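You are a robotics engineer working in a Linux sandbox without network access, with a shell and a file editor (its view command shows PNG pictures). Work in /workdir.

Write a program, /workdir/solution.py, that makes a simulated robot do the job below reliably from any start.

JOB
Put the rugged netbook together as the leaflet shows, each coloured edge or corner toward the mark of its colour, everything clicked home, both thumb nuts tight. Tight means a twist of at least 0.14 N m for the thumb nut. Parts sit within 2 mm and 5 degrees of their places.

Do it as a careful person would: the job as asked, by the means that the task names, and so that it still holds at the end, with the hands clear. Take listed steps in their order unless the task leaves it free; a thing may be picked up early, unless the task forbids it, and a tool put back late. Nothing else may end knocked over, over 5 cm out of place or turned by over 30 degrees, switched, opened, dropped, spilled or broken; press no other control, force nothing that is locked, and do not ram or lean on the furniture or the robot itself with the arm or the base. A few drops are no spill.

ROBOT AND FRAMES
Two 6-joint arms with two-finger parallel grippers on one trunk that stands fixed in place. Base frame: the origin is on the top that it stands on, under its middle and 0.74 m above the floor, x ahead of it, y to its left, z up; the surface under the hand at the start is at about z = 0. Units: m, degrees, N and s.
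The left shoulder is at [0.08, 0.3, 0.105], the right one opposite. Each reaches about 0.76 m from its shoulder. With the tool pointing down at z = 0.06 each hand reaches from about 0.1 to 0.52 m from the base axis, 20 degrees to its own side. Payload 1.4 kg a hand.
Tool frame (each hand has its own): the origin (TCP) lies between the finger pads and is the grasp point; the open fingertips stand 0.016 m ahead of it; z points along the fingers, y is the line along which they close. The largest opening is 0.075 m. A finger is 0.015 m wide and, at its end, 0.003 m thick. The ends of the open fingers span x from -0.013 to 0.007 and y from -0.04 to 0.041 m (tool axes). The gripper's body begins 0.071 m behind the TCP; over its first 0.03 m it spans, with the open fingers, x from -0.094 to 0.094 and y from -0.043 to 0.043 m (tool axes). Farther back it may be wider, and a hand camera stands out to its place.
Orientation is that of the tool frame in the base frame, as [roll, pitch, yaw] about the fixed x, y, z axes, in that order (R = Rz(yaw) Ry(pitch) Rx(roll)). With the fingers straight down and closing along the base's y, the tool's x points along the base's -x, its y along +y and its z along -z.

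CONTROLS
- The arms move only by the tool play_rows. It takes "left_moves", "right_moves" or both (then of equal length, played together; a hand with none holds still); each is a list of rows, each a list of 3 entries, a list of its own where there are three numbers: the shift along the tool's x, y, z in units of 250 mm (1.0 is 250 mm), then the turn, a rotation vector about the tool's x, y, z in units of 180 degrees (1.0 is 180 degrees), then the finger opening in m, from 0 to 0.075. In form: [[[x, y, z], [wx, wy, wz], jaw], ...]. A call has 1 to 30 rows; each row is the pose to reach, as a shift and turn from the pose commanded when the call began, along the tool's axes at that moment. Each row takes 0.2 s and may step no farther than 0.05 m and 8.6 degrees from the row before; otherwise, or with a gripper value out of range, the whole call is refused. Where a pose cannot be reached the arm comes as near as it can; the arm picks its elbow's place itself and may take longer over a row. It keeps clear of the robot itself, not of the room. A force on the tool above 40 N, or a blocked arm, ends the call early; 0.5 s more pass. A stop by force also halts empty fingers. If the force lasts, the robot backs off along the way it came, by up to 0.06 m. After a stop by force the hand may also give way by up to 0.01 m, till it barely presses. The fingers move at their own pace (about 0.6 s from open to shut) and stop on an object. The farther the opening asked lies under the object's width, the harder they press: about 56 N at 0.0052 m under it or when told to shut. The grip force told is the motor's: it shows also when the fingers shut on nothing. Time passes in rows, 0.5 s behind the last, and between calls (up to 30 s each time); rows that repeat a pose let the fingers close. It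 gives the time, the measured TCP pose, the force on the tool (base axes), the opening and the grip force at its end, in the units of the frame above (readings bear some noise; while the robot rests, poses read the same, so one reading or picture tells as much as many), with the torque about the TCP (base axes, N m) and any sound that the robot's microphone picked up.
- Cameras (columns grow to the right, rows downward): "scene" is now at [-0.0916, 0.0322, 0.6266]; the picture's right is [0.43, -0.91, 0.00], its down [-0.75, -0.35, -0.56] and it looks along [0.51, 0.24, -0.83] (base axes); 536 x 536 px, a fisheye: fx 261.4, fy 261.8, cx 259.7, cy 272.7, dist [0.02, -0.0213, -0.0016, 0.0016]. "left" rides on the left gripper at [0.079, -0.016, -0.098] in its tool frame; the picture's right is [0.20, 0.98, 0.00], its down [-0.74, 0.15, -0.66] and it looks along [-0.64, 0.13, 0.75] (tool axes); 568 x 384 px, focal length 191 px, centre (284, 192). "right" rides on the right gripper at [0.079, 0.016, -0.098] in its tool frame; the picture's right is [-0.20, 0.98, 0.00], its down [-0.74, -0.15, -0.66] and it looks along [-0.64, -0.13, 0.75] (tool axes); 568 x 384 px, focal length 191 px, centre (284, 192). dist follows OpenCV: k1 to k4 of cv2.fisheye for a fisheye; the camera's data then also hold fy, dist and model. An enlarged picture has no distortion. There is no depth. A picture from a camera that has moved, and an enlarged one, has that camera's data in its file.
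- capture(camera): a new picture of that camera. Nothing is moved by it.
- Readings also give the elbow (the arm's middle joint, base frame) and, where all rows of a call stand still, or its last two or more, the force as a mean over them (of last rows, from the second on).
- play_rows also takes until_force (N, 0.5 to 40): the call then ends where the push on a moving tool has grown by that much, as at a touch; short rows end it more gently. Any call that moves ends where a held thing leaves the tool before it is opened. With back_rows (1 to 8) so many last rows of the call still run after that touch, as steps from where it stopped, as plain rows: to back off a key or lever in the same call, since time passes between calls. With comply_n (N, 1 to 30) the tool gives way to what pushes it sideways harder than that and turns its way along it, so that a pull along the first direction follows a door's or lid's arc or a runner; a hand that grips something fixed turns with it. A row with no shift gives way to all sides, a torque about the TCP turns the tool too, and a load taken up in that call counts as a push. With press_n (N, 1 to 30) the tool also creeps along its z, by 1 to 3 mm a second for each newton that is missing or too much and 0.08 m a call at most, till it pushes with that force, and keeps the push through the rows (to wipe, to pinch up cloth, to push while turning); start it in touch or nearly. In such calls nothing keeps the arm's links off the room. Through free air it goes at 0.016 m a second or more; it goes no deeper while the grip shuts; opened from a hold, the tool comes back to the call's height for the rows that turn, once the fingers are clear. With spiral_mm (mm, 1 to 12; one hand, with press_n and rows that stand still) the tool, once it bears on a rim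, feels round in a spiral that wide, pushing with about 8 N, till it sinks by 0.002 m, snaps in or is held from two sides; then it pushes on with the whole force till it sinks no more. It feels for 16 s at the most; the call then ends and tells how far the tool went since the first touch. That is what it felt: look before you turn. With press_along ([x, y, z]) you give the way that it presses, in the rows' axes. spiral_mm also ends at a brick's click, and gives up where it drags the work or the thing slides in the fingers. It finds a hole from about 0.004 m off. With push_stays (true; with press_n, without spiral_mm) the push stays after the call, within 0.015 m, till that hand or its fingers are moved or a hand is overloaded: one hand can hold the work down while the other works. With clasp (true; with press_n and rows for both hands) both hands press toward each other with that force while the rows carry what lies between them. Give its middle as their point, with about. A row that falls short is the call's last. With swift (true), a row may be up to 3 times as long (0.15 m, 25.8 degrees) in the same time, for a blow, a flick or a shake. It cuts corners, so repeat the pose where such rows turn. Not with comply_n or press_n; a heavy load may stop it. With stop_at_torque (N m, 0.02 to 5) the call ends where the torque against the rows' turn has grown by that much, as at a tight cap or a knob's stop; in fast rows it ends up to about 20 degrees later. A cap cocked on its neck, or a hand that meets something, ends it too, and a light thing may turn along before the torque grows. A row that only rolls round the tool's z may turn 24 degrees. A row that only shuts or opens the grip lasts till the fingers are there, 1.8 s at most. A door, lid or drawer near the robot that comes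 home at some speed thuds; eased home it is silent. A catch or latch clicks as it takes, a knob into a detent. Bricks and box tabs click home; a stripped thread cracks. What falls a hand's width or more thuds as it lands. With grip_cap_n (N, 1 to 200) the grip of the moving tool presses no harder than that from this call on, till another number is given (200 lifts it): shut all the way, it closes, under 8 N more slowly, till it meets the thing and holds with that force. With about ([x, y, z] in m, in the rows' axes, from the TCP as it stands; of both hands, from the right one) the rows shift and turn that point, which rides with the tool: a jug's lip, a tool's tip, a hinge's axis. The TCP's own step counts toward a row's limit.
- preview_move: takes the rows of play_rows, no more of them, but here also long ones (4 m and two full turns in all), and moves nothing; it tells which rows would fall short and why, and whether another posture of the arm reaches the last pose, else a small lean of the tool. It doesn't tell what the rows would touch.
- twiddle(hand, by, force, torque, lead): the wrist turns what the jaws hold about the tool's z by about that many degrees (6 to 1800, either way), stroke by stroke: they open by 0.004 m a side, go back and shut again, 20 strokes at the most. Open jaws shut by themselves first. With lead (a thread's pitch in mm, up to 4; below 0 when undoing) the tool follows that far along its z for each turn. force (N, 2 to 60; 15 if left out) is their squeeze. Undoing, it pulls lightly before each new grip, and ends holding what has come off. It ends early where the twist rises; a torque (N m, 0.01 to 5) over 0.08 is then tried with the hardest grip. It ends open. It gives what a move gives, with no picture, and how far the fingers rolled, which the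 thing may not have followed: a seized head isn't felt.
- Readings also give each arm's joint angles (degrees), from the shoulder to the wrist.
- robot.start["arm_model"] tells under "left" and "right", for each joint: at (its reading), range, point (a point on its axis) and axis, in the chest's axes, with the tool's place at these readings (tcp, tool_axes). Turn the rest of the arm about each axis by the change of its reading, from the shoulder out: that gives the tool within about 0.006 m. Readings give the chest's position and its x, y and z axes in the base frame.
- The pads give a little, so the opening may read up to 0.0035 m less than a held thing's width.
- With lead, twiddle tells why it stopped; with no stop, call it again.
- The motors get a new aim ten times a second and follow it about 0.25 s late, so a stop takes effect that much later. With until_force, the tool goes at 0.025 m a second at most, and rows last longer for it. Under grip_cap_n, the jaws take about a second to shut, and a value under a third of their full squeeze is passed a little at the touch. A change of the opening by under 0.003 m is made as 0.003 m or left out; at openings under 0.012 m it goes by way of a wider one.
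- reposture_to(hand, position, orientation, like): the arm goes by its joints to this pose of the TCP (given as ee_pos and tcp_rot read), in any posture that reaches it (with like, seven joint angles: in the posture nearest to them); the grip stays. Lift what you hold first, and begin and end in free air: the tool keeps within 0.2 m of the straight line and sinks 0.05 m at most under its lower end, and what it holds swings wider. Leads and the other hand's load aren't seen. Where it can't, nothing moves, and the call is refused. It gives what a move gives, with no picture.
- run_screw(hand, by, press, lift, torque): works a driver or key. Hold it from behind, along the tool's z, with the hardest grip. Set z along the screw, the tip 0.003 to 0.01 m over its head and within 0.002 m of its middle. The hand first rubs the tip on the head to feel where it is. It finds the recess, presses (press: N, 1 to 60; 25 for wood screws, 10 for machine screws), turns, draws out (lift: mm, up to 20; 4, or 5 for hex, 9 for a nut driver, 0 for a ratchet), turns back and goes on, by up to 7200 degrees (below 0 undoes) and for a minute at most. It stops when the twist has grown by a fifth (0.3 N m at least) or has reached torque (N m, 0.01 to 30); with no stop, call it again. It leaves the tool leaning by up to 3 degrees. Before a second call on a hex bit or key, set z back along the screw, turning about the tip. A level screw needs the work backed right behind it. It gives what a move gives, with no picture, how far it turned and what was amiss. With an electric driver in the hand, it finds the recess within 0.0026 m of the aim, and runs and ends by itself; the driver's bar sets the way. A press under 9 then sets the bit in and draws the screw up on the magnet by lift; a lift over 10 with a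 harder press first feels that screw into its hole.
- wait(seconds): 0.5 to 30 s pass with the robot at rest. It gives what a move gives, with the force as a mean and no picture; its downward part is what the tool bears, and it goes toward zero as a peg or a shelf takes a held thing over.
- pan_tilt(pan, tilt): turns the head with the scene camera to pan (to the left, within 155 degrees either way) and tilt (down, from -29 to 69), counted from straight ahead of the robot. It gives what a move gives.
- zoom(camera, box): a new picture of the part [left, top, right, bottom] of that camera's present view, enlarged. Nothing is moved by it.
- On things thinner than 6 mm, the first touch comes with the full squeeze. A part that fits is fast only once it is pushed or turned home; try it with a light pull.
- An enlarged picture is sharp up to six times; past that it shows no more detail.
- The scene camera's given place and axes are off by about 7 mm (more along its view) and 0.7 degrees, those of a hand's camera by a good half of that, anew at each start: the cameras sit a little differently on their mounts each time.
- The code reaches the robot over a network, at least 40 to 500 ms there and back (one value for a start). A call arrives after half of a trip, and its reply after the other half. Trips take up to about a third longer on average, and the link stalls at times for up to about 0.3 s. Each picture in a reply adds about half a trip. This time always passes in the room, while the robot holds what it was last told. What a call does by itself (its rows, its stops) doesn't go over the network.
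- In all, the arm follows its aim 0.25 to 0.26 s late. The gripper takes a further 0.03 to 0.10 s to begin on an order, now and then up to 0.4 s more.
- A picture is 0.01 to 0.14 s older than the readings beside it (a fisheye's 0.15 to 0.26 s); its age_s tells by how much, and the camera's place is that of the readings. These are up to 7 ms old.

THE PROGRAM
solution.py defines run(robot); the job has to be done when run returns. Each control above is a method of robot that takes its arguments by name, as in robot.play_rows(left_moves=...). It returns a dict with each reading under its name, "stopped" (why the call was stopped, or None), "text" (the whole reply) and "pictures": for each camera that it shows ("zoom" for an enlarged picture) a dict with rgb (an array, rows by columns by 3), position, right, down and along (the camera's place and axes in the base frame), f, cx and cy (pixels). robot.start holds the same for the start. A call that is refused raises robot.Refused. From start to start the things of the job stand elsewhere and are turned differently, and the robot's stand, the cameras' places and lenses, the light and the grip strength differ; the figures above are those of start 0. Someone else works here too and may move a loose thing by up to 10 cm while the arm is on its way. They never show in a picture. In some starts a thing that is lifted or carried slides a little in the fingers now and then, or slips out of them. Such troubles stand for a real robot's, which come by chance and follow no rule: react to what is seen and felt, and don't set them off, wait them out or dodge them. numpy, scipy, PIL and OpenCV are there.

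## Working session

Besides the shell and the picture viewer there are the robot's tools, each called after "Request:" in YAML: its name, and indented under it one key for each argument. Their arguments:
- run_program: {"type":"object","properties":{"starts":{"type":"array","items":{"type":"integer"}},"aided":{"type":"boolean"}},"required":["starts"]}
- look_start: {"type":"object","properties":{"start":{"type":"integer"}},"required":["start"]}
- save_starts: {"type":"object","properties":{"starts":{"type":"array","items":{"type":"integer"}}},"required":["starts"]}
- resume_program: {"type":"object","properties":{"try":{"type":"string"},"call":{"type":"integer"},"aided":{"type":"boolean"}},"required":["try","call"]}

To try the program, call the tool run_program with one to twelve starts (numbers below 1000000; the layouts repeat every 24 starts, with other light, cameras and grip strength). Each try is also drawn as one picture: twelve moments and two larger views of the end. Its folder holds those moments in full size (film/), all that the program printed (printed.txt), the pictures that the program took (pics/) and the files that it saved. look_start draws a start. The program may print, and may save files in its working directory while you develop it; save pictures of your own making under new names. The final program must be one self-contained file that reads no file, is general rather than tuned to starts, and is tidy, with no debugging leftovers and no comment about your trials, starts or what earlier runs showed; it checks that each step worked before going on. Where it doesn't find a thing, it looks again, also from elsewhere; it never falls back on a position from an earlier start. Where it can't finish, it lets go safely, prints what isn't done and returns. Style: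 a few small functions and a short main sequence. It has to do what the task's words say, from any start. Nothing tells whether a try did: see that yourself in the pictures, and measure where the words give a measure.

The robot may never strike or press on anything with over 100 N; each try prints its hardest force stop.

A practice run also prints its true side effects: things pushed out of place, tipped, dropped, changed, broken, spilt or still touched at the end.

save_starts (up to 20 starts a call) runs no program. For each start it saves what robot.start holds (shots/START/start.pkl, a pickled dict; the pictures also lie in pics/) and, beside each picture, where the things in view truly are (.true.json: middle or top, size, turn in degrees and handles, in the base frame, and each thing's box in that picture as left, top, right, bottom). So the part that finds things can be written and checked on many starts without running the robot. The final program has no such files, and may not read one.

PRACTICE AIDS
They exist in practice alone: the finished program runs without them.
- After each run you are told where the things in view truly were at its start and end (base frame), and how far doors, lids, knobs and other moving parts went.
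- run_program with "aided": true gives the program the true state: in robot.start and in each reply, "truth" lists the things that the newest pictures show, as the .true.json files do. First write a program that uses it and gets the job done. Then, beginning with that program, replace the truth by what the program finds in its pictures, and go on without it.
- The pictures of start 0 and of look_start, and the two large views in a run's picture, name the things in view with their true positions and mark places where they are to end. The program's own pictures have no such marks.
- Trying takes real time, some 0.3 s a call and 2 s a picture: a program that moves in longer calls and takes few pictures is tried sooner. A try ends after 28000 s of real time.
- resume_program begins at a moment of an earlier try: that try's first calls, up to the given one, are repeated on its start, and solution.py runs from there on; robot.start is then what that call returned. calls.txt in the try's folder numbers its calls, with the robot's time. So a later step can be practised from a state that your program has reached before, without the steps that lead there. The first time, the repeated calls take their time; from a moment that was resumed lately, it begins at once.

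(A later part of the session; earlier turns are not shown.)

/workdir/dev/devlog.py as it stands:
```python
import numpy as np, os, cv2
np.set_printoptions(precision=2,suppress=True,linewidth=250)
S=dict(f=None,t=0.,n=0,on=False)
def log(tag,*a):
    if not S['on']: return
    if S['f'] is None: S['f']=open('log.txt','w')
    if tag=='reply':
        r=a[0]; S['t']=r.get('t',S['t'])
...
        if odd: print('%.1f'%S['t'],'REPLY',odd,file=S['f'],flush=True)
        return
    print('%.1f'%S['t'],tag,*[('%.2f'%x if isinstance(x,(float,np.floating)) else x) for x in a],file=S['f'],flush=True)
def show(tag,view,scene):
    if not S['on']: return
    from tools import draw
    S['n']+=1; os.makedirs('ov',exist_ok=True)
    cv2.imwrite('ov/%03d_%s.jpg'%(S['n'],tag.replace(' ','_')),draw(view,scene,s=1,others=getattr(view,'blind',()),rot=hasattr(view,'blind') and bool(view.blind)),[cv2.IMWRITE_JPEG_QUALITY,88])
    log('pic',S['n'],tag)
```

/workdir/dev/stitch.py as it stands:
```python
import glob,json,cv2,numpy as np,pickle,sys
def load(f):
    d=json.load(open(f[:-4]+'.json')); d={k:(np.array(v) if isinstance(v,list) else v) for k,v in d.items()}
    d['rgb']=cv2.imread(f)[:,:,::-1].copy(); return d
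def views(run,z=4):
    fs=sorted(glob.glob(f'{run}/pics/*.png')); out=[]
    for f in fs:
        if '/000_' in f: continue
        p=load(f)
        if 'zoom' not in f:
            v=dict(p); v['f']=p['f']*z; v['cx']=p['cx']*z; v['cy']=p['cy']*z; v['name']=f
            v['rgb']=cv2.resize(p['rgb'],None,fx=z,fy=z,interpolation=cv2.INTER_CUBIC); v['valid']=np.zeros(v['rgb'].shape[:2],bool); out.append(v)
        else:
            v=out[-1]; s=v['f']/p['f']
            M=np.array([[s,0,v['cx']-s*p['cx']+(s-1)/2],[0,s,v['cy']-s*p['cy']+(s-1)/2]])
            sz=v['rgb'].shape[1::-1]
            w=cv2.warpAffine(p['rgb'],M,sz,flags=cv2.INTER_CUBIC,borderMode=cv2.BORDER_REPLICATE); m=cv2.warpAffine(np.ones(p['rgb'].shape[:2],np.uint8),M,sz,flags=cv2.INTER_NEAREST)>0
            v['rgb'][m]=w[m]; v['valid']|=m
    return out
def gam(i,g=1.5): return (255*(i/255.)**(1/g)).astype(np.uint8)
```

```bash
cd /workdir; cat dev/arm.py
```

```text
from shapes import *
from devlog import log, show


# ---------------------------------------------------------------- the arms
# An arm's six angles: heading, upper arm, forearm and wrist pitch, wrist lean, roll. The hand's frame lies between
# the ends of the fingertips, with z up along the fingers, y along their closing line and the camera toward -x.

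AXES = np.array([[0, 0, 1], [0, 1, 0], [0, 1, 0], [0, 1, 0], [1, 0, 0], [0, 0, 1]], float)
HAND_IN_TOOL = pose((1 * MM, 0, 16 * MM), np.diag([-1.0, 1, -1]))
STIFFNESS = np.array([80, 80, 80, 10, 10, 10])
PLAY = np.radians([0.32, 1.05, 0.9, 0.72, 0.86, 0.72])
WIDE, CRUISE = 0.075, 0.065
PARKED = np.radians([0, -40, 85, -135, 0, 0])
GRIPPER = Shape([box(0, 0, 200, 98, 80, 135, GREY), box(-80, 0, 50, 80, 90, 145, GREY)], 12 * MM)


class Mishap(Exception):
    """A step didn't work."""


class Chain:
    """The geometry of one arm."""

    def __init__(self, start, side):
        model, used = start['arm_model'][side], [0, 1, 3, 4, 5, 6]
        points, axes = np.array(model['point'])[used] + start['chest position'], np.array(model['axis'])[used]
        hand = pose(np.add(model['tcp'], start['chest position']), np.array(model['tool_axes']).T) @ HAND_IN_TOOL
        wrist = points[5] + axes[5] * (axes[5] @ (points[4] - points[5]))
        lengths = np.linalg.norm(np.diff([*points[1:4], wrist], axis=0), axis=1)
        self.links = np.array([[*points[0, :2], points[1, 2]], [np.linalg.norm((points[1] - points[0])[:2]), 0, 0],
                               UP * lengths[0], UP * lengths[1], -UP * lengths[2], 0 * UP, -apply(inv(hand), wrist)])
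        self.rest = self.angles(hand)
        signs = np.sign((self.jacobian(self.rest)[3:].T * axes).sum(1))
        ranges = np.array(model['range'])[used] - np.array(model['at'])[used, None]
        self.limits = np.sort(self.rest[:, None] + signs[:, None] * np.radians(ranges)).T

    def frames(self, angles):
        steps = [pose(link, turn(axis * angle)) for link, axis, angle in zip(self.links, AXES, angles)]
        return list(accumulate([*steps, pose(self.links[6])], np.matmul))

    def hand(self, angles):
        return self.frames(angles)[-1]

    def jacobian(self, angles):
        *joints, hand = self.frames(angles)
        axes = np.array([joint[:3, :3] @ axis for joint, axis in zip(joints, AXES)])
        return np.c_[np.cross(axes, hand[:3, 3] - np.array(joints)[:, :3, 3]), axes].T

    def angles(self, hand):
        """The angles for one hand pose or an array of them; NaN where the arm is too short."""
        x, y, z = np.moveaxis(hand[..., :3, 3] - hand[..., :3, :3] @ self.links[6] - self.links[0], -1, 0)
        heading = np.arctan2(y, x)
        cos, sin = np.cos(heading)[..., None], np.sin(heading)[..., None]
        ahead, aside = cos * hand[..., 0, :3] + sin * hand[..., 1, :3], cos * hand[..., 1, :3] - sin * hand[..., 0, :3]
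        pitch = np.arctan2(ahead[..., 2], hand[..., 2, 2])
        upper, fore, drop = self.links[2:5, 2]
        out, high = np.hypot(x, y) - self.links[1, 0] - drop * np.sin(pitch), z - drop * np.cos(pitch)
        bend = (out ** 2 + high ** 2 - upper ** 2 - fore ** 2) / (2 * upper * fore)
        elbow = np.arccos(np.where(np.abs(bend) < 1, bend, np.nan))
        shoulder = np.arctan2(out, high) - np.arctan2(fore * np.sin(elbow), upper + fore * np.cos(elbow))
        return np.stack([heading, shoulder, elbow, pitch - shoulder - elbow, -np.arcsin(np.clip(aside[..., 2], -1, 1)),
                         np.arctan2(aside[..., 0], aside[..., 1])], -1)

    def room(self, angles):
        """How many degrees the angles keep from their limits."""
        return np.degrees(np.nan_to_num(np.minimum(angles - self.limits[0], self.limits[1] - angles), nan=-1).min(-1))


class Arm:
    """One arm with its camera. Poses are the hand's true ones; angles are those that the motors read."""

    def __init__(self, robot, side):
        self.robot, self.side, self.chain = robot, side, Chain(robot.start, side)
        self.offsets, self.gains, self.drift = np.zeros(6), np.ones(6), np.eye(4)
        self.play, self.sag = PLAY.copy(), np.zeros(6)
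        self.jaw, self.heard, self.load = WIDE, '', np.zeros((0, 3))
        self.inward = -np.sign(self.chain.links[0, 1])
        self.ready = self.solve(flat(*self.chain.links[0, :2], 0.1, 10 * self.inward) @ flat(0.28))
        self.read(robot.start)
        self.command = self.angles
        self.mount = self.told_mount = inv(self.hand()) @ View(robot.start['pictures'][side]).told

    def read(self, reply):
        self.reply, self.width = reply, reply[self.side + '_width']
        self.heard += str(reply.get('sound', ''))
        log('reply', reply)
        rotation = Rotation.from_euler('xyz', reply[self.side + '_tcp_rot'], degrees=True).as_matrix()
        self.angles = self.chain.angles(pose(reply[self.side + '_ee_pos'], rotation) @ HAND_IN_TOOL)
        return reply

    def hand(self, angles=None):
        bent = (self.angles if angles is None else angles) - self.chain.rest
        return self.drift @ self.chain.hand(self.chain.rest + self.offsets + self.gains * bent)

    def solve(self, hand):
        return self.chain.rest + (self.chain.angles(inv(self.drift) @ hand) - self.chain.rest - self.offsets) / self.gains

    def send(self, commands, rests=2, **options):
        """Plays the commanded angles as rows."""
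        steps = [self.command]
        for command in commands:
            command = np.clip(command, *(self.chain.limits + [[0.01], [-0.01]]))
            gap = between(self.chain.hand(steps[-1]), self.chain.hand(command))
            count = int(max(np.linalg.norm(gap[:3]) / 0.042, np.linalg.norm(gap[3:]) / 0.13)) + 1
            steps += list(np.linspace(steps[-1], command, count + 1)[1:])
        steps = steps[1:] + steps[-1:] * rests
        for first in range(0, len(steps), 30):
            origin = self.chain.hand(self.command) @ inv(HAND_IN_TOOL)
            moves = [between(origin, self.chain.hand(step) @ inv(HAND_IN_TOOL)) for step in steps[first:first + 30]]
            rows = [[(move[:3] / 0.25).tolist(), (move[3:] / np.pi).tolist(), float(self.jaw)] for move in moves]
            self.read(self.robot.play_rows(**{self.side + '_moves': rows}, **options))
            self.command = steps[first:first + 30][-1]
            if self.reply['stopped']:
                reason = self.reply['stopped']
                self.resume(0.01)
                raise Mishap(f'the {self.side} arm was stopped: {reason}')

    def resume(self, rise):
        """Rises a little to a known command, after a call that the robot ended or led by itself."""
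        self.command = self.reach(flat(z=rise) @ self.hand())
        tool = self.chain.hand(self.command) @ inv(HAND_IN_TOOL)
        turned = Rotation.from_matrix(tool[:3, :3]).as_euler('xyz', degrees=True)
        self.read(self.robot.reposture_to(hand=self.side, position=tool[:3, 3].tolist(), orientation=turned.tolist()))

    def follow(self, path, rests=3, free=True, least=0.1, **options):
        """Leads the joints through these angles, each commanded ahead by its friction, and learns from the miss."""
        at, commands, way = self.angles, [], np.zeros(6)
        for angles in path:
            moving = np.abs(angles - at) > np.radians(least)
            turned = np.where(moving, np.sign(angles - at), way)
            if (turned != way).any() and len(path) > 1:
                commands.append(at + self.sag + turned * self.play * 0.8)
            at, way = np.where(moving, angles, at), turned
            commands.append(at + self.sag + way * self.play)
        before = self.angles
        self.send(commands, rests, **options)
        log('move', self.side, np.degrees(at - before), np.degrees(at - self.angles), np.degrees(self.play), np.degrees(self.sag))
        if free and rests >= 3:
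            miss = np.clip(at - self.angles, -0.02, 0.02) * (np.abs(at - before) > 0.008)
            self.play = np.clip(self.play + 0.1 * way * miss, PLAY / 4, 2.5 * PLAY)
            self.sag += 0.15 * miss

    def reach(self, hand):
        """The angles for this pose or, if it lies too far out, for its place with the fingers leaning outward."""
        across = np.cross(unit((hand[:3, 3] - self.chain.links[0]) * [1, 1, 0]), UP)
        leaning = [pose(hand[:3, 3], turn(across * np.radians(lean)) @ hand[:3, :3]) for lean in range(70)]
        angles = self.solve(np.array(leaning))
        room = self.chain.room(np.c_[angles[:, :5], np.zeros(70)])
        return angles[np.argmax(room > min(2, room.max() - 0.1))]

    def polar(self, angles):
        """The hand's bearing from the arm's base, its distance and height, its turn from that bearing and its lean."""
        hand = self.hand(angles)
        x, y = hand[:2, 3] - self.chain.links[0, :2]
        yaw, pitch, roll = Rotation.from_matrix(hand[:3, :3]).as_euler('ZYX')
        twist = angles[5] + (yaw - np.arctan2(y, x) - angles[5] + np.pi) % (2 * np.pi) - np.pi
        return np.array([np.arctan2(y, x), np.hypot(x, y), hand[2, 3], twist, pitch, roll])

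    def passing(self, polar):
        """The angles for a pose on the way, raised so far that the hand and its load clear all that lies about."""
        bearing, distance, height, twist, pitch, roll = polar
        hand = pose(self.chain.links[0] * [1, 1, 0] + [distance * np.cos(bearing), distance * np.sin(bearing), height],
                    Rotation.from_euler('ZYX', [bearing + twist, pitch, roll]).as_matrix())
        for _ in range(2):
            lowest = apply(self.hand(self.reach(hand)), np.r_[GRIPPER.corners, self.load, [[0, 0, 0]]])[:, 2].min()
            hand[2, 3] += max(CRUISE - lowest, 0)
        return self.reach(hand)

    def travel(self, angles):
        """Rises, swings over and comes down to the angles. The hand turns only well away from walls and robot."""
        if self.hand()[2, 3] > 0.25:
            self.follow([self.ready], rests=0)
        first, last = self.polar(self.angles), self.polar(angles)
        stops = [first, last]
        if np.abs((last - first) * [1, 3, 0, 0.5, 0.5, 0.5]).max() > 0.2:
            inner = np.sort(self.inward * np.array([0.05, 1.15]))
            stops[1:1] = [np.r_[np.clip(end[0], *inner), np.clip(end[1], 0.27, 0.42), end[2:]] for end in stops]
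        way = [self.passing(polar) for a, b in zip(stops, stops[1:]) for polar in np.linspace(
            a, b, int(np.abs((b - a) * [1.4, 4, 0, 1, 1, 1]).max() / 0.12) + 2)[1:]]
        self.follow([*self.upright(self.angles, self.passing(first)), *way, *self.upright(way[-1], angles)])

    def upright(self, first, last):
        """Angles along the straight line between two postures."""
        here, step = self.hand(first), between(self.hand(first), self.hand(last))
        count = int(np.linalg.norm(step[:3]) / 0.018) + 1
        return [self.reach(nudge(here, step * k / count)) for k in range(1, count)] + [last]

    def park(self):
        """Folds the arm upward, out of the other arm's way and the scene camera's sight."""
        if self.hand()[2, 3] < 0.25:
            self.travel(self.ready)
            self.follow([PARKED], rests=0)

    def swung(self, angles, height):
        """The angles with the shoulder alone turned so far that the hand is at this height."""
        angles = angles.copy()
        for _ in range(3):
            angles[1] += (height - self.hand(angles)[2, 3]) / self.chain.jacobian(angles)[2, 1]
        return angles

    def lower(self, height, rests=3):
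        """Brings the hand to this height by the shoulder alone, which leaves the other joints held by their friction."""
        count = int(abs(height - self.hand()[2, 3]) / 0.005) + 1
        self.follow(np.linspace(self.angles, self.swung(self.angles, height), count + 1)[1:], rests, free=False)

    def press(self, force):
        """Loads the joints so that the hand, which rests on something, presses straight down; then lets up."""
        resting = self.angles
        load = self.chain.jacobian(resting)[2] * -force / STIFFNESS
        base = resting + self.sag + self.play * [0, 1, 0, 0, 0, 0]
        self.send([base + share * load for share in np.linspace(0, 1, int(force / 6) + 2)[1:]], rests=3)
        log('pressed', force, self.reply.get(self.side + '_mean force'), np.degrees(self.angles - resting))
        self.send([base + load / 2, base], rests=1)

    def grip(self, opening, rests=3, **options):
        self.jaw = min(opening, WIDE)
        self.send([self.command], rests, **options)

    def look(self, points=None, margin=0.0):
        """A picture by the hand's camera, enlarged till it just holds the points with a margin round them."""
        lens = self.robot.start['pictures'][self.side]
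        centre = half = middle = np.array([lens['cx'], lens['cy']])
        if points is not None:
            seen = apply(inv(self.hand() @ self.mount), points)
            corners = centre + lens['f'] * np.r_[seen[:, :2] - margin, seen[:, :2] + margin] / np.maximum(np.tile(seen[:, 2], 2), 0.02)[:, None]
            corners = np.clip(corners, 0, 2 * centre)
            half = centre * np.clip((np.ptp(corners, axis=0) / (2 * centre)).max(), 0.2, 1)
            middle = np.clip((corners.min(0) + corners.max(0)) / 2, half, 2 * centre - half)
        if half[0] < 0.95 * centre[0]:
            reply = self.robot.zoom(camera=self.side, box=[*(middle - half).tolist(), *(middle + half).tolist()])
        else:
            reply = self.robot.capture(camera=self.side)
        view = View(*reply['pictures'].values())
        self.angles = self.chain.angles(view.told @ inv(self.told_mount))
        view.place, view.blind = self.hand() @ self.mount, [(fingers(self.width), inv(self.mount))]
        return view
```

```bash
cd /workdir; cat dev/calib.py dev/work.py dev/exp3.py dev/devlog.py
```

```text
from scipy.optimize import least_squares
from plan import *


# ---------------------------------------------------------------- calibration

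def find_fingers(arm):
    """Finds where the camera sits relative to the fingertips."""
    tips = guess = inv(arm.mount)
    for margin, reaches in ((0.08, (10, 8, 6, 4, 2, 1)), (0.04, (1.5, 1, 0.6))):
        view = arm.look([arm.hand()[:3, 3] + 0.012 * UP], margin)
        tips, share, _ = fit([view], fingers(arm.width), guess, spread(5, 0.4), reaches=reaches, start=tips)
        arm.mount = inv(tips)
    return share


def viewpoints(arm, netbook, count):
    """Varied postures from which the camera overlooks the netbook."""
    found = []
    for x, y, yaw, lean in product(np.arange(0.18, 0.39, 0.04), np.arange(-0.24, 0.25, 0.04), range(-180, 180, 30), (0, -15)):
        hand = flat(x, netbook[1, 3] + y, 0.08, yaw) @ pose(rotation=turn([0, np.radians(lean), 0]))
        seen, angles = apply(inv(hand @ arm.mount), netbook[:3, 3]), arm.solve(hand)
        if arm.chain.room(angles) > 3 and seen[2] > 0.85 * np.linalg.norm(seen) and arm.inward * hand[1, 3] < 0.1:
            found.append((seen[2], angles))
    nearest = min(distance for distance, _ in found)
    found = np.array([angles for distance, angles in found if distance < nearest + 0.1])
    chosen = [found[np.abs(found - arm.angles).max(1).argmin()]]
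    while len(chosen) < count:
        gaps = np.linalg.norm((found[:, None] - chosen) * [1, 1.5, 1.5, 2, 2, 0.6], axis=2).min(1)
        chosen.append(found[gaps.argmax()])
    return sorted(chosen, key=lambda angles: angles[5])


def sight_netbook(arm, netbook):
    """One wide look at the netbook from an arm that isn't calibrated yet."""
    view = arm.look()
    for drop in (0, 0.012, -0.012):
        _, guess = search([view], NETBOOK, inv(view.place) @ netbook @ flat(z=drop), 0.05, range(-9, 10, 3), view.blind)
        place, share, covariance = fit([view], NETBOOK, guess, spread(10, 3), view.blind, reaches=(10, 8, 6, 4, 2, 1, 1))
        if share > 0.75:
            break
    return arm, arm.angles, place, share, covariance


def calibrate(arms, netbook, sightings):
    """Fits the joints' errors and the netbook's place to the sightings."""
    def adopt(values):
        for arm, errors in zip(arms, values[3:].reshape(2, 2, 6)):
            arm.offsets, arm.gains = errors[0] * np.radians(1.5), 1 + errors[1] * 0.012
        return netbook @ flat(*values[:2] * 0.03, 0, values[2] * 3)

    def misses(values):
        place = adopt(values)
        return np.concatenate([values, *[
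            np.linalg.solve(np.linalg.cholesky(covariance + np.diag(spread(0.4, 0.12) ** 2)),
                            between(seen, inv(arm.hand(angles) @ arm.mount) @ place))
            for arm, angles, seen, share, covariance in sightings if share > 0.7]])

    return adopt(least_squares(misses, np.zeros(27), loss='soft_l1', f_scale=2, max_nfev=25).x)
from calib import *


# ---------------------------------------------------------------- the state of the job

class Part:
    def __init__(self, kind, place):
        self.kind, self.shape, self.place = kind, SHAPES[kind], place


class Job:
    """The arms, the netbook with what is in it so far, and the parts that are still loose."""

    def __init__(self, robot):
        self.robot, self.arms = robot, [Arm(robot, side) for side in ('left', 'right')]
        self.netbook, self.built, self.loose, self.furniture = None, NETBOOK, [], [(BENCH, np.eye(4))]

    def obstacles(self, but=None):
        return [*self.furniture, (self.built, self.netbook), *[(p.shape, p.place) for p in self.loose if p is not but]]

    def add(self, seat):
        blocks = [(apply(seat.place, lower), apply(seat.place, upper), *rest) for lower, upper, *rest in SHAPES[seat.kind].blocks]
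        self.built = Shape(self.built.blocks + blocks, 2 * MM)


# ---------------------------------------------------------------- looking closely

def locate(arm, part, radius=0.0):
    """Finds the part by the hand's camera, within radius of where it is thought to lie."""
    view = arm.look(apply(part.place, part.shape.corners), radius + 0.008)
    guess, round_part = inv(view.place) @ part.place, KINDS[part.kind].turns > 2
    if radius:
        yaws = [0] if round_part else range(-12, 13, 4) if radius < 0.05 else range(0, 360, 6)
        likeness, guess = search([view], part.shape, guess, radius, yaws, view.blind)
        log('search', part.kind, radius, float(likeness))
        if likeness < 0.6:
            show('nofind', view, [(part.shape, guess)])
            return False
    doubt = spread((5, 5, 3), (3, 3, 4) if part.kind == 'heat sink' else (0.7, 0.7, 0.01 if round_part else 4))
    place, share, _ = fit([view], part.shape, guess, doubt, view.blind, reaches=(3, 2, 1, 0.6))
    log('locate', part.kind, share, between(part.place, view.place @ place) * [1e3, 1e3, 1e3, 57.3, 57.3, 57.3], (view.place @ place)[:3, 3] * 1e3)
    show('locate', view, [(part.shape, place)])
    if share > 0.45:
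        part.place = view.place @ place
    return share > 0.45


def register(job, arm, view, others=(), doubt=4):
    """Corrects the arm's idea of where its hand is by what the view shows of the netbook."""
    guess = inv(view.place) @ job.netbook
    place, share, _ = fit([view], job.built, guess, spread(doubt, doubt / 8), [*view.blind, *others],
                          reaches=(doubt + 1, doubt / 2 + 1, 1.5, 1))
    log('register', share, between(guess, place) * [1e3, 1e3, 1e3, 57.3, 57.3, 57.3])
    if share < 0.5:
        show('noreg', view, [(job.built, place)])
        raise Mishap("the netbook isn't seen where it stood")
    arm.drift = job.netbook @ inv(view.place @ place) @ arm.drift
    view.place = arm.hand() @ arm.mount


def regauge(job, arm, view, kind, taken, grasp, reach):
    """The grasp as the view shows it, since the part may have slid between the fingers since it was taken."""
    closing = np.abs(taken[:3, 1]) > 0.7
    doubt = spread(np.where(closing, 0.5, 2.5), np.where(closing, 5, 0.8) * [1, 1, 0.01 if KINDS[kind].turns > 2 else 1])
    behind = [(job.built, inv(view.place) @ job.netbook)]
    place, share, _ = fit([view], SHAPES[kind], inv(taken @ arm.mount), doubt, view.blind + behind,
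                          reaches=(reach, 0.6 * reach, 1, 0.6, 0.6), start=inv(grasp @ arm.mount))
    log('regauge', share, between(inv(taken @ arm.mount), place) * [1e3, 1e3, 1e3, 57.3, 57.3, 57.3])
    show('held', view, [(SHAPES[kind], place), *behind])
    if share < 0.35:
        raise Mishap(f"the {kind} isn't seen between the fingers")
    return inv(arm.mount @ place)


# ---------------------------------------------------------------- moving parts

def align(arm, aim, rise, tolerance, lever):
    """Looks and corrects until the shoulder alone would lower the hand to the pose that aim() gives."""
    for attempt in range(12):
        goal = aim()
        landing = arm.swung(arm.angles, goal[2, 3])
        miss = np.r_[goal[:3, 3] - arm.hand(landing)[:3, 3], turn_of(goal @ inv(arm.hand(landing)))]
        error = np.linalg.norm(miss[:2]) + abs(miss[5]) * lever * MM
        above, tilt = arm.hand()[2, 3] - goal[2, 3], np.degrees(np.linalg.norm(miss[3:5]))
        log('align', attempt, miss * [1e3, 1e3, 1e3, 57.3, 57.3, 57.3], 'above', above * 1e3)
        if error > 5 * MM or tilt > 1.6 or not 0.3 * rise < above < 2 * rise:
            arm.follow([arm.swung(arm.reach(goal), goal[2, 3] + rise)])
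        elif error > tolerance * (1 + attempt / 6):
            steps = np.linalg.solve(arm.chain.jacobian(landing)[np.ix_([2, 0, 1, 5], [1, 3, 4, 5])], miss[[2, 0, 1, 5]])
            arm.follow([arm.angles + np.r_[0, 0, 0, steps[1:]]])
        else:
            return goal
    raise Mishap(f"the {arm.side} hand doesn't settle")


def pick(job, part, hold):
    """Takes the part and lifts it; returns the grasp as it came about."""
    arm, top = hold.arm, part.shape.corners[:, 2].max()
    arm.jaw, arm.drift = min(hold.width + 0.024, WIDE), np.eye(4)
    part.place = hold.hand @ inv(hold.grasp)
    arm.travel(arm.swung(arm.reach(hold.hand), hold.hand[2, 3] + 0.035))
    if not locate(arm, part, 0.025):
        raise Mishap(f"the {part.kind} isn't where it lay")

    def aim():
        if aim.looks and not locate(arm, part):
            raise Mishap(f"the {part.kind} is no longer seen")
        aim.looks += 1
        return part.place @ hold.grasp
    aim.looks = 0
    arm.jaw = min(hold.width + 0.01, WIDE)
    goal = align(arm, aim, top - hold.grasp[2, 3] + 0.007, 1.5 * MM, hold.width / MM / 2)
    height = goal[2, 3] - 3 * MM * (part.kind in ('heat sink', 'cover'))
    for _ in range(3):
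        arm.lower(height)
        excess = arm.hand()[2, 3] - goal[2, 3]
        if excess < 0.7 * MM:
            break
        height -= 0.7 * excess
    grasp = inv(part.place) @ arm.hand()
    log('down', between(hold.grasp, grasp) * [1e3, 1e3, 1e3, 57.3, 57.3, 57.3])
    arm.grip(0.0, rests=2)
    log('gripped', arm.width * 1e3, hold.width * 1e3, arm.reply[arm.side + '_grip_force'])
    if not -4.5 * MM < arm.width - hold.width < 1.5 * MM:
        raise Mishap(f"the fingers didn't close on the {part.kind} as they should")
    arm.lower(goal[2, 3] + 0.02, rests=0)
    slip = between(hold.grasp, grasp)
    return nudge(hold.grasp, slip * [1, 0, 1, 0, 1, 0])


def insert(job, seat, hold, grasp):
    """Carries the held part to its seat and sets it in."""
    arm, lever = hold.arm, KINDS[seat.kind].lever
    place = hold.hand @ inv(hold.grasp)
    entry = flat(z=job.netbook[2, 3] + seat.entry - place[2, 3]) @ place
    arm.load = apply(inv(grasp), SHAPES[seat.kind].corners)
    arm.travel(arm.swung(arm.reach(entry @ grasp), (entry @ grasp)[2, 3] + 0.018))
    state = dict(grasp=grasp, reach=4)

    def aim():
        view = arm.look(apply(arm.hand(), arm.load), 0.05)
        register(job, arm, view, [(SHAPES[seat.kind], inv(state['grasp'] @ arm.mount))], state['reach'])
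        if state['reach'] > 2:
            view = arm.look(apply(arm.hand(), arm.load), 0.008)
        state.update(grasp=regauge(job, arm, view, seat.kind, grasp, state['grasp'], state['reach']), reach=2)
        return entry @ state['grasp']

    align(arm, aim, 0.007, 0.7 * MM, lever)
    arm.heard = ''
    arm.lower((place @ state['grasp'])[2, 3] - 3 * MM, rests=2)
    aim(); log('SEATED', between(place, arm.hand() @ inv(state['grasp'])) * [1e3, 1e3, 1e3, 57.3, 57.3, 57.3])
    return place, state, aim
import sys; sys.path.insert(0,'/workdir/dev')
from work import *
import devlog,os,pickle,truth,traceback
U=[1e3,1e3,1e3,57.3,57.3,57.3]
def setup(robot,count=5):
    devlog.S['on']=True
    st=int(os.getcwd().split('start')[-1]); job=Job(robot); N=pickle.load(open('/workdir/tmp/nets.pkl','rb'))[st%24]; N[2,3]=BOARD_HEIGHT
    for A in job.arms: log('fingers',find_fingers(A),A.mount[:3,3]*1e3)
    S=[]
    for A,B in zip(job.arms,job.arms[::-1]):
        B.park()
        for H in viewpoints(A,N,count):
            A.travel(H); S.append(sight_netbook(A,N)); log('sight',S[-1][3])
    job.netbook=N=calibrate(job.arms,N,S); log('N',N[:3,3]*1e3,yaw_of(N))
    for A in job.arms: log('cal',np.degrees(A.offsets),(A.gains-1)*100)
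    for A,a,seen,sh,cov in S: log('res',A.side,between(seen,inv(A.hand(a)@A.mount)@N)*U)
    job.loose=[Part(k,P) for k,P in truth.parts(st)]
    return job,st
def one(job,seat):
    cands=[p for p in job.loose if p.kind==seat.kind]
    ends=holds(job.arms,seat.kind,job.netbook@seat.place,job.obstacles(),3*MM,lift=(6 if seat.kind=='battery' else 2)*MM)
    for part in cands:
        pr=easiest(holds(job.arms,seat.kind,part.place,job.obstacles(part),8*MM),ends)
        if pr: break
    else: log('NO PLAN',seat.kind); return
    a,b=pr; A=a.arm; log('=====',seat.kind,A.side,a.width*1e3,np.degrees(turn_of(a.grasp)))
    for B in job.arms:
        if B is not A: B.park()
    g=pick(job,part,a); job.loose.remove(part)
    place,state,aim=insert(job,seat,b,g)
    if seat.kind=='nut':
        for k in range(4):
            r=robot_.twiddle(hand=A.side,by=720,force=20,torque=.2,lead=1.0); A.read(r); log('TW',r['text'][:300].replace('\n',' | '),A.hand()[:3,3]*1e3)
            v=A.look([place[:3,3]],.02); show('nut',v,[(SHAPES['nut'],inv(v.place)@place)])
            if r['stopped']: break
        A.jaw=.03; A.resume(.02); A.grip(.03); job.add(seat); A.load=np.zeros((0,3)); return
    for F in (12,31):
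        A.press(F); t=A.reply['text']
        aim(); log('AFTER',F,between(place,A.hand()@inv(state['grasp']))*U,A.heard)
        if A.heard: break
    if seat.kind!='battery':
        z=A.hand()[2,3]; A.lower(z+.006); aim(); log('PULLED',between(place,A.hand()@inv(state['grasp']))*U,A.reply[A.side+'_ft_force']); A.lower(z-.003)
    A.grip(min(a.width+3*MM,WIDE),rests=2); A.lower(A.hand()[2,3]+.02)
    if seat.kind in('battery','coin cell','clip'):
        A.grip(max(a.width-.02,0)); top=place[2,3]+part.shape.corners[:,2].max(); A.lower(top-.004); A.press(31); log('TOP',(A.hand()[2,3]-top)*1e3); A.lower(top+.02); A.grip(.06)
    v=A.look(apply(place,part.shape.corners),.01); show('done',v,[(part.shape,inv(v.place)@place)])
    job.add(seat); A.load=np.zeros((0,3))
def run(robot):
    global robot_; robot_=robot
    job,st=setup(robot,4)
    for seat in {3:SEATS[:4],1:SEATS[4:8],5:SEATS[8:12],18:SEATS[12:18]}[st]:
        try: one(job,seat)
        except Mishap as e: log('MISHAP',e)
        for A in job.arms:
            if A.hand()[2,3]<.06: A.grip(min(A.width+.01,WIDE)); A.lower(A.hand()[2,3]+.03); A.load=np.zeros((0,3))
    for A in job.arms: A.park()
import numpy as np, os, cv2
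np.set_printoptions(precision=2,suppress=True,linewidth=250)
S=dict(f=None,t=0.,n=0,on=False)
def log(tag,*a):
    if not S['on']: return
    if S['f'] is None: S['f']=open('log.txt','w')
    if tag=='reply':
        r=a[0]; S['t']=r.get('t',S['t'])
        open('texts.txt','a').write(r.get('text','')+'\n\n')
        odd={k:v for k,v in r.items() if not k.startswith(('left_','right_','chest','head')) and k not in('t','text','pictures','truth','arm_model','stops so far') and 'joints allow' not in k and v}
        if odd: print('%.1f'%S['t'],'REPLY',odd,file=S['f'],flush=True)
        return
    print('%.1f'%S['t'],tag,*[('%.2f'%x if isinstance(x,(float,np.floating)) else x) for x in a],file=S['f'],flush=True)
def show(tag,view,scene):
    if not S['on']: return
    from tools import draw
    S['n']+=1; os.makedirs('ov',exist_ok=True)
    cv2.imwrite('ov/%03d_%s.jpg'%(S['n'],tag.replace(' ','_')),draw(view,scene,s=1,others=getattr(view,'blind',()),rot=hasattr(view,'blind') and bool(view.blind)),[cv2.IMWRITE_JPEG_QUALITY,88])
    log('pic',S['n'],tag)
```

```bash
cd /workdir; cat dev/lg.sh dev/mont.py dev/tools.py dev/truth.py; ls runs/015_start1 runs/015_start1/ov runs/015_start1/film; cat runs/015_start1/printed.txt | tail -20
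```

```text
#!/bin/bash
# usage: lg.sh run_dir [pattern to drop]
grep -v " pic \| move \| res \| sight \| cal \| fingers ${2:+\\|$2}" $1/log.txt | cut -c1-${W:-170}
import sys,glob
from PIL import Image, ImageDraw
def mont(fs,out,cols=3,rot=False,gain=1.0,scale=1):
    ims=[Image.open(f).convert('RGB') for f in fs]
    if scale!=1: ims=[i.resize((int(i.width*scale),int(i.height*scale)),Image.LANCZOS) for i in ims]
    w=max(i.width for i in ims);h=max(i.height for i in ims)
    rows=(len(ims)+cols-1)//cols
    M=Image.new('RGB',(w*cols,h*rows))
    for k,(i,f) in enumerate(zip(ims,fs)):
        if rot: i=i.rotate(180)
        if gain!=1: i=i.point(lambda v:min(255,int(255*(v/255)**(1/gain))))
        ImageDraw.Draw(i).text((2,2),f.split('/')[-1],fill=(255,255,0))
        M.paste(i,(w*(k%cols),h*(k//cols)))
    M.save(out)
if __name__=='__main__':
    import argparse
    a=argparse.ArgumentParser(); a.add_argument('fs',nargs='+'); a.add_argument('-o',default='/workdir/tmp/m0.png'); a.add_argument('-c',type=int,default=3); a.add_argument('-r',action='store_true'); a.add_argument('-g',type=float,default=1); a.add_argument('-s',type=float,default=1)
    a=a.parse_args(); mont(a.fs,a.o,a.c,a.r,a.g,a.s)
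import sys; sys.path.insert(0,'/workdir/dev')
from vis import *
import pickle, json, glob
from stitch import load, gam
def draw(view,scene,backdrop=(np.nan,)*3,s=2,others=(),rot=True):
    im=cv2.resize(gam(np.clip(view.rgb,0,255)),None,fx=s,fy=s,interpolation=cv2.INTER_CUBIC)[:,:,::-1].copy()
    for k,(sh,pl) in enumerate(scene):
        idx,n,ch=expected_edges(view,sh,pl,[x for j,x in enumerate(scene) if j!=k]+list(others),backdrop,3000)
        px=(view.pixels(apply(pl,sh.edges[idx,:3]))+.5)*s-.5
        for p in px: cv2.circle(im,tuple(int(v) for v in np.round(p*16)),12,[(255,0,255),(0,255,255),(255,255,0)][k%3],-1,cv2.LINE_AA,4)
    return im[::-1,::-1].copy() if rot else im
def fit_params(build,p0,data,reaches=(2,1,.6,.5),backdrop=(np.nan,)*3,sig=3.,free_pose=None,spacing=1.0137*MM,quiet=False):
    """build(p)->prisms; data: list of [views, place, others, guess]; joint fit of parameters (mm) and, optionally, poses"""
    names=list(p0); p=dict(p0); n=len(names); N=n+(6*len(data) if free_pose is not None else 0)
    for reach in reaches:
        cache={}
        def shape_for(arg):
            if arg not in cache:
                bl=(lambda p:build(p)) if arg is None else (lambda p:build(p,arg))
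                sh=Shape(bl(p),spacing); dP=[]
                for k in names:
                    for eps in (1e-4,-1e-4):
                        s2=Shape(bl({**p,k:p[k]+eps}),spacing)
                        if len(s2.edges)==len(sh.edges) and np.abs(s2.edges[:,:3]-sh.edges[:,:3]).max()<1e-5: break
                    else: raise Exception(k)
                    dP.append((s2.edges[:,:3]-sh.edges[:,:3])/eps)
                cache[arg]=sh,np.array(dP)
            return cache[arg]
        J=[];O=[];W=[];S=[]
        for di,(views,place,others,_) in enumerate(data):
            for v in views:
                sh,dP=shape_for(getattr(v,'arg',None))
                idx,nr,ch=expected_edges(v,sh,place,others,backdrop,2500)
                if len(idx)<2: continue
                pts=sh.edges[idx,:3]; seen=apply(place,pts); span=max(2,int(round(reach*MM*v.f/np.median(seen[:,2]))))
                o,w=edge_candidates(v,v.pixels(seen),nr,ch,span); sl=edge_slopes(v,place,pts,nr)
                j=np.zeros((len(idx),N)); j[:,:n]=np.einsum('kij,ij->ik',dP[:,idx],sl[:,:3])
                if free_pose is not None: j[:,n+6*di:n+6*di+6]=sl
                J.append(j);O.append(o);W.append(w);S.append(np.full(len(idx),span))
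        J,O,W,S=map(np.concatenate,(J,O,W,S))
        sg=np.array([sig.get(k,3.) if isinstance(sig,dict) else sig for k in names])
        prior=np.diag(np.r_[sg**-2.,np.tile(free_pose**-2.,len(data)) if free_pose is not None else []])
        back=np.r_[[p0[k]-p[k] for k in names],np.concatenate([between(d[1],d[3]) for d in data]) if free_pose is not None else []]
        step=np.zeros(N)
        for width in np.geomspace(.6,.15,8):
            m=O-(J@step)[:,None]; sc=np.maximum(width*S,.8)[:,None]; b=W/(1+(m/sc)**2)**2; pk=b.argmax(1)[:,None]
            w=np.take_along_axis(b,pk,1)[:,0]/(4*sc[:,0]**2); H=prior+(J.T*w)@J
            step=np.linalg.solve(H,prior@back+J.T@(w*np.take_along_axis(O,pk,1)[:,0]))
        for i,k in enumerate(names): p[k]+=step[i]
        if free_pose is not None:
            for di,d in enumerate(data): d[1]=nudge(d[1],step[n+6*di:n+6*di+6])
    sd=np.sqrt(np.diag(np.linalg.inv(H)))
    if not quiet: print(' '.join(f'{k}={p[k]:.2f}'+('' if sd[i]<.15 else f'(±{sd[i]:.1f})') for i,k in enumerate(names)),'| share %.2f n %d'%(np.mean(((np.abs(m)<1.3)&(W>.1)).any(1)),len(W)))
    return p
def groups(run):
    """pictures of a run, grouped by camera pose"""
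    out=[]
    for f in sorted(glob.glob(f'{run}/pics/*.png')):
        if '/000_' in f or 'scene' in f: continue
        p=load(f); v=View(p); v.name=f
        if 'zoom' in f and out and np.abs(out[-1][0].told-v.told).max()<2e-3: out[-1].append(v)
        else: out.append([v])
    return out
import sys; sys.path.insert(0,'/workdir/dev')
from shapes import *
import json,glob,pickle
NAMES={'processor':'processor','blower fan':'fan','copper heat sink':'heat sink','slim disk':'disk','charging inlet':'inlet','speaker':'speaker','service cover':'cover','spring clip':'clip','blue memory board':'memory','wireless card':'wireless card','coin cell':'coin cell','netbook battery':'battery','rubber foot':'foot','thumb nut':'nut'}
def convert(t):
    k=NAMES[t['name']]; c=t['centre']; z=max(t['foot_top_z'][0],0)
    P=flat(c[0],c[1],z,t['yaw'])
    if k=='clip': P=P@flat(yaw=30.26)
    if k=='heat sink': P=flat(c[0],c[1],max(c[2]-.003,0.),t['yaw'])@flat(.0363,.015)
    return k,P
def parts(st):
    T={}
    for f in glob.glob(f'/workdir/shots/{st%24}/pics/*.true.json'):
        for t in json.load(open(f))['things']: T[(t['name'],tuple(t['centre']))]=t
    return [convert(t) for t in T.values()]
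class Fake:
    def __init__(s,st): s.start=pickle.load(open(f'/workdir/shots/{st}/start.pkl','rb'))
runs/015_start1:
calls.txt
film
film.png
log.txt
ov
pics
printed.txt
solution.py
texts.txt

runs/015_start1/film:
00_0s.png
01_27s.png
02_53s.png
03_72s.png
04_95s.png
05_118s.png
06_136s.png
07_169s.png
08_200s.png
09_235s.png
10_278s.png
11_320s.png

runs/015_start1/ov:
001_locate.jpg
002_locate.jpg
003_locate.jpg
004_locate.jpg
005_held.jpg
006_locate.jpg
007_locate.jpg
008_held.jpg
009_held.jpg
010_held.jpg
011_held.jpg
012_held.jpg
013_held.jpg
014_held.jpg
015_held.jpg
016_held.jpg
017_done.jpg
018_locate.jpg
019_locate.jpg
020_locate.jpg
021_held.jpg
022_held.jpg
023_held.jpg
024_held.jpg
025_held.jpg
026_held.jpg
027_held.jpg
028_done.jpg
029_locate.jpg
030_locate.jpg
031_locate.jpg
```

```bash
cd /workdir; grep -v " move \| res \| cal \| sight " runs/015_start1/log.txt | cut -c1-170
```

```text
0.0 fingers 0.55 [-82.07 -18.97 109.63]
0.0 fingers 0.98 [-76.85  15.73 113.54]
83.6 N [231.98 197.85  23.5 ] -88.94
83.6 ===== coin cell left 20.00 [0. 5. 0.]
114.2 search coin cell 0.03 0.79
114.2 locate coin cell 0.95 [25.11  3.33  2.53  0.16 -0.15  0.  ] [ 203.28 -145.89   14.53]
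114.2 pic 1 locate
114.2 align 0 [-24.11  -8.77  -0.    -0.22  -0.08   0.07] above 40.10
116.1 locate coin cell 0.85 [ 0.11 -2.25 -0.93 -0.01  0.02 -0.  ] [ 202.67 -143.73   13.59]
116.1 pic 2 locate
116.1 align 1 [-1.86  2.1  -0.   -0.15  0.48  0.15] above 14.40
118.0 locate coin cell 0.83 [-1.52 -0.16  0.06  0.1  -0.09  0.  ] [ 204.11 -143.23   13.65]
118.0 pic 3 locate
118.0 align 2 [ 0.32 -2.99 -0.   -1.35 -0.09 -0.22] above 14.36
120.0 locate coin cell 0.88 [-0.66  0.7   0.42  0.09 -0.02  0.  ] [ 204.91 -143.76   14.07]
120.0 pic 4 locate
120.0 align 3 [ 0.65 -0.63 -0.   -0.81 -0.23  0.3 ] above 13.91
126.0 down [ 1.3  -1.34  2.81 -0.81  0.02 -0.31]
127.6 gripped 18.20 20.00 51.90
147.1 register 0.86 [-2.79 -4.65 -0.6  -0.67 -0.13 -0.01]
147.1 regauge 0.12 [ 0.59  0.01  0.55 -0.01 -0.4   0.  ]
147.1 pic 5 held
147.1 MISHAP the coin cell isn't seen between the fingers
152.9 ===== wireless card left 30.00 [ 0.  0. 90.]
159.5 search wireless card 0.03 0.94
159.5 locate wireless card 0.86 [  5.22 -15.06   1.84  -0.53  -0.11   1.95] [213.77 -81.69  13.84]
159.5 pic 6 locate
159.5 align 0 [-13.51  -3.24  -0.     0.24   0.48   2.35] above 32.83
161.6 locate wireless card 0.84 [-0.08 -1.21  0.6  -0.12 -0.19 -0.04] [212.57 -81.61  14.46]
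161.6 pic 7 locate
161.6 align 1 [-1.39  0.91 -0.   -0.08  0.13 -0.08] above 7.80
167.0 down [ 3.45 -0.24  1.94 -0.09 -0.32  0.26]
168.6 gripped 28.80 30.00 52.60
178.1 register 0.87 [-3.44  3.11 -0.05 -0.73 -0.27  0.15]
178.1 regauge 0.57 [-0.25 -0.48  2.82 -1.8   1.05 -1.19]
178.1 pic 8 held
178.1 align 0 [ 5.24  3.94 -0.01 -1.71 -2.53  1.3 ] above 19.35
180.9 register 0.87 [-0.56 -0.04 -0.83 -0.12  0.04 -0.02]
180.9 regauge 0.62 [-0.26  0.16  1.83 -0.97  0.62 -0.92]
180.9 pic 9 held
180.9 align 1 [ 1.98  2.44 -0.    0.22 -0.57 -0.61] above 10.72
183.4 register 0.86 [-0.53  0.32  0.15  0.09  0.25 -0.09]
183.4 regauge 0.62 [-0.27  0.2   1.78 -0.99  0.6  -0.89]
183.4 pic 10 held
183.4 align 2 [ 1.89  2.38 -0.    0.27 -0.58 -0.36] above 10.72
185.9 register 0.87 [-0.07  0.14 -0.02  0.05  0.04 -0.01]
185.9 regauge 0.60 [-0.28  0.19  1.79 -0.99  0.58 -0.86]
185.9 pic 11 held
185.9 align 3 [ 1.82  1.91 -0.    0.29 -0.6   0.14] above 10.76
188.7 register 0.87 [ 0.73 -0.37  0.1   0.   -0.01  0.01]
188.7 regauge 0.60 [-0.27  0.15  1.84 -1.02  0.6  -0.93]
188.7 pic 12 held
188.7 align 4 [ 0.67 -0.02 -0.   -0.4  -0.31 -0.04] above 10.64
191.9 register 0.88 [ 0.53 -1.   -1.93 -0.21  0.08 -0.11]
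191.9 regauge 0.63 [-0.25  0.1   1.96 -0.72  0.71 -1.04]
191.9 pic 13 held
191.9 SEATED [ 0.29  5.66 13.28  0.22  0.46 -0.07]
194.7 pressed 12 [-1.4, 1.82, 15.83] [-0.11  0.1  -0.2   0.11  0.15  0.08]
196.1 register 0.87 [-0.02  0.43  1.45  0.19 -0.02 -0.02]
196.1 regauge 0.62 [-0.25  0.11  1.96 -0.69  0.75 -1.08]
196.1 pic 14 held
196.1 AFTER 12 [ 0.32  5.73 13.35  0.    0.55 -0.11] 
199.6 pressed 31 [0.1, 0.68, 27.54] [ 0.12  0.89  0.47 -0.21  0.21 -0.02]
200.9 register 0.88 [-0.37  0.06  0.1  -0.01 -0.04  0.13]
200.9 regauge 0.62 [-0.26  0.18  1.88 -0.54  0.75 -1.07]
200.9 pic 15 held
200.9 AFTER 31 [ 0.29  5.85 13.32 -0.09  0.55 -0.11] 
203.8 register 0.85 [ 0.31  0.24  0.36  0.1  -0.04  0.  ]
203.8 regauge 0.61 [-0.28  0.15  1.83 -1.1   0.59 -0.93]
203.8 pic 16 held
203.8 PULLED [ 0.45  8.35 18.93  1.63  0.19  0.01] [1.8, -0.5, 0.7]
211.7 pic 17 done
216.6 ===== memory left 67.80 [ 0.  0. 90.]
223.2 search memory 0.03 0.90
223.2 locate memory 0.86 [  4.29 -12.23   2.47   0.33  -0.28   1.66] [284.63 -33.86  14.47]
223.2 pic 18 locate
223.2 align 0 [-10.08  -1.24  -0.     0.06  -0.07   2.02] above 30.14
225.3 locate memory 0.78 [-0.06 -1.11 -0.61  0.21  0.06 -0.42] [283.52 -33.79  13.84]
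225.3 pic 19 locate
225.3 align 1 [-2.96 -1.41 -0.   -0.07  0.11 -0.62] above 13.23
227.3 locate memory 0.76 [-0.23  0.08  0.71 -0.07 -0.1   0.03] [283.59 -33.56  14.56]
227.3 pic 20 locate
227.3 align 2 [-1.54 -0.94 -0.    0.29 -0.46  0.17] above 13.55
233.1 down [ 3.3   1.69  1.73 -0.41  0.24 -0.04]
235.1 gripped 66.40 67.80 51.70
242.4 register 0.74 [-2.24 -0.09 -0.43 -0.82 -0.17  0.06]
242.4 regauge 0.57 [-0.34  3.01 -2.42  0.61 -0.43  0.27]
242.4 pic 21 held
242.4 align 0 [-3.48  0.82 -0.    0.47  2.43 -0.16] above 13.34
245.4 register 0.73 [-0.19 -0.34  0.1  -0.09  0.13  0.04]
245.4 regauge 0.54 [-0.08  1.19 -0.08 -1.41 -0.36  0.36]
245.4 pic 22 held
245.4 align 1 [ 0.03  0.19 -0.   -0.06 -2.45 -0.  ] above 9.50
248.3 register 0.74 [ 0.53  0.11 -0.12  0.21  0.16 -0.19]
248.3 regauge 0.56 [-0.07  1.13 -0.01 -1.42 -0.39  0.35]
248.3 pic 23 held
248.3 align 2 [ 0.01  0.15 -0.    0.43 -0.9  -0.22] above 9.58
251.7 register 0.72 [-0.2  -0.35 -1.28 -0.1  -0.    0.02]
251.7 regauge 0.54 [-0.11  1.25 -0.14 -1.3  -0.37  0.35]
251.7 pic 24 held
251.7 SEATED [ 1.89  4.08 11.63 -0.37 -0.61  0.54]
254.9 pressed 12 [-1.76, 0.23, 13.77] [ 0.09  0.02 -0.01  0.01  0.13  0.  ]
256.2 register 0.74 [ 0.05  0.1   0.89  0.05 -0.03 -0.  ]
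256.2 regauge 0.54 [-0.1   1.23 -0.13 -1.24 -0.38  0.34]
256.2 pic 25 held
256.2 AFTER 12 [ 1.89  4.08 11.65 -0.35 -0.61  0.54] 
260.2 pressed 31 [-1.3, 0.06, 27.67] [ 0.04  0.88  0.5  -0.28  0.34 -0.05]
261.6 register 0.73 [ 0.1  -0.2   0.05 -0.01  0.01 -0.05]
261.6 regauge 0.53 [-0.09  1.26 -0.16 -1.29 -0.37  0.36]
261.6 pic 26 held
261.6 AFTER 31 [ 1.91  4.12 11.64 -0.49 -0.58  0.54] 
265.0 register 0.73 [-0.06  0.76  0.8   0.08 -0.06  0.07]
265.0 regauge 0.60 [ 0.    1.08  0.08 -1.16 -0.31  0.32]
265.0 pic 27 held
265.0 PULLED [ 2.63  5.49 16.72  1.06 -1.14  0.51] [2.4, -1.7, 0.6]
272.6 pic 28 done
277.5 ===== memory left 29.90 [  0. -15.   0.]
286.2 search memory 0.03 0.85
286.2 locate memory 0.92 [ 13.66 -17.55   5.25   0.15  -0.31   1.54] [ 275.98 -148.04   17.25]
286.2 pic 29 locate
286.2 align 0 [-20.59 -13.65  -0.     0.24   0.23   1.83] above 32.17
288.3 locate memory 0.83 [-1.92  1.44 -1.03  0.48 -0.27  0.14] [ 277.44 -146.14   16.21]
288.3 pic 30 locate
288.3 align 1 [ 1.02  1.98 -0.   -0.6  -0.12  0.24] above 14.87
290.2 locate memory 0.81 [-0.7   1.6   0.59  0.34 -0.04  0.13] [ 279.03 -145.44   16.81]
290.2 pic 31 locate
290.2 align 2 [-0.63 -0.76 -0.   -1.32  0.17  0.08] above 14.86
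296.8 down [ 1.08 -1.52  1.62 -0.24  1.01 -0.08]
303.0 gripped 14.30 29.90 51.90
303.0 MISHAP the fingers didn't close on the memory as they should
```

```bash
cd /workdir; cd runs/015_start1; python ../../dev/mont.py ov/004*.jpg ov/005*.jpg ov/007*.jpg ov/012*.jpg ov/013*.jpg ov/017*.jpg ov/020*.jpg ov/023*.jpg ov/024*.jpg -s 1.0 && echo ok; grep " move " log.txt | awk '$1>118 && $1<200' | cut -c1-200
```

```text
ok
120.0 move left [ 0.    0.    0.   -0.63 -0.11 -0.22] [ 0.07  0.08 -0.08 -0.07  0.16  0.28] [0.38 0.91 0.98 0.74 0.81 0.69] [ 0.05  0.19  0.07  0.05  0.04 -0.02]
122.5 move left [0.   1.81 0.   0.   0.   0.  ] [ 0.13  0.45 -0.15 -0.12 -0.06 -0.18] [0.38 0.91 0.98 0.75 0.81 0.69] [ 0.05  0.19  0.07  0.04  0.04 -0.02]
124.0 move left [0.   0.63 0.   0.   0.   0.  ] [ 0.02  0.58  0.07 -0.02 -0.   -0.02] [0.38 0.91 0.98 0.75 0.81 0.69] [ 0.05  0.19  0.07  0.04  0.04 -0.02]
126.0 move left [0.   0.87 0.   0.   0.   0.  ] [ 0.01  0.69  0.31 -0.33  0.   -0.02] [0.38 0.91 0.98 0.75 0.81 0.69] [ 0.05  0.19  0.07  0.04  0.04 -0.02]
129.3 move left [ 0.   -2.28  0.    0.    0.    0.  ] [ 0.03 -1.98  0.3  -0.41 -0.1  -0.01] [0.38 0.91 0.98 0.75 0.81 0.69] [ 0.05  0.19  0.07  0.04  0.04 -0.02]
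147.1 move left [ 60.44 -52.56  65.35 -17.45 -10.11 167.47] [-0.1  -0.59 -0.02 -0.29 -0.12  0.41] [0.38 0.91 0.98 0.75 0.81 0.69] [ 0.05  0.19  0.07  0.04  0.04 -0.02]
152.9 move left [ 0.   -7.56  0.    0.    0.    0.  ] [ 0.3  -0.51  0.48 -0.48  0.05 -0.17] [0.37 0.85 0.98 0.78 0.8  0.64] [ 0.03  0.1   0.07 -0.    0.02  0.04]
159.5 move left [-41.52  45.66 -49.61   8.84   4.98 -20.77] [ 0.26 -0.09  0.1  -0.05  0.21  0.14] [0.37 0.85 0.98 0.78 0.8  0.64] [ 0.03  0.1   0.07 -0.    0.02  0.04]
161.6 move left [-1.52  2.26  1.4  -0.2  -0.32  3.88] [-0.   -0.66  0.28 -0.04  0.04 -0.04] [0.35 0.84 0.99 0.79 0.82 0.63] [ 0.07  0.09  0.09 -0.01  0.05  0.06]
163.9 move left [0.   1.15 0.   0.   0.   0.  ] [-0.17  0.34 -0.02 -0.09 -0.08  0.09] [0.35 0.78 1.02 0.79 0.82 0.63] [ 0.07 -0.01  0.13 -0.01  0.05  0.06]
165.4 move left [0.   0.55 0.   0.   0.   0.  ] [-0.07  0.49  0.06  0.01 -0.   -0.03] [0.35 0.78 1.02 0.79 0.82 0.63] [ 0.07 -0.01  0.13 -0.01  0.05  0.06]
167.0 move left [0.   0.73 0.   0.   0.   0.  ] [-0.02  0.74 -0.03  0.03  0.    0.02] [0.35 0.78 1.02 0.79 0.82 0.63] [ 0.07 -0.01  0.13 -0.01  0.05  0.06]
170.3 move left [ 0.   -2.65  0.    0.    0.    0.  ] [ 0.01 -1.48  0.32 -0.28 -0.13 -0.11] [0.35 0.78 1.02 0.79 0.82 0.63] [ 0.07 -0.01  0.13 -0.01  0.05  0.06]
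178.1 move left [ 55.14 -59.91  61.19  -8.15   0.55 -54.76] [ 0.47 -0.91  0.24 -0.14 -0.31 -0.52] [0.35 0.78 1.02 0.79 0.82 0.63] [ 0.07 -0.01  0.13 -0.01  0.05  0.06]
180.9 move left [ 2.96  3.43  0.98 -1.77 -1.5  -1.64] [ 0.68  0.52  0.66 -1.07 -0.15 -0.93] [0.39 0.69 1.04 0.8  0.85 0.68] [ 0.14 -0.15  0.16 -0.03  0.01 -0.02]
183.4 move left [ 0.    0.    0.   -0.36  0.65 -0.63] [ 0.05  0.03  0.11 -0.41  0.45 -0.33] [0.46 0.74 1.11 0.91 0.86 0.77] [ 0.24 -0.07  0.26 -0.19 -0.02 -0.16]
185.9 move left [ 0.    0.    0.   -0.34  0.69 -0.39] [-0.02 -0.04  0.08 -0.37  0.67  0.11] [0.46 0.74 1.11 0.91 0.91 0.81] [ 0.24 -0.07  0.26 -0.19  0.05 -0.21]
188.7 move left [ 0.    0.    0.   -0.33  0.66  0.12] [ 0.13  0.01  0.02 -0.14  0.01 -0.28] [0.46 0.74 1.11 0.91 0.97 0.81] [ 0.24 -0.07  0.26 -0.19  0.15 -0.21]
191.9 move left [0.  7.1 0.  0.  0.  0. ] [ 0.18  1.76  2.64 -1.91 -0.08 -0.03] [0.46 0.74 1.11 0.91 0.98 0.81] [ 0.24 -0.07  0.26 -0.19  0.15 -0.21]
```

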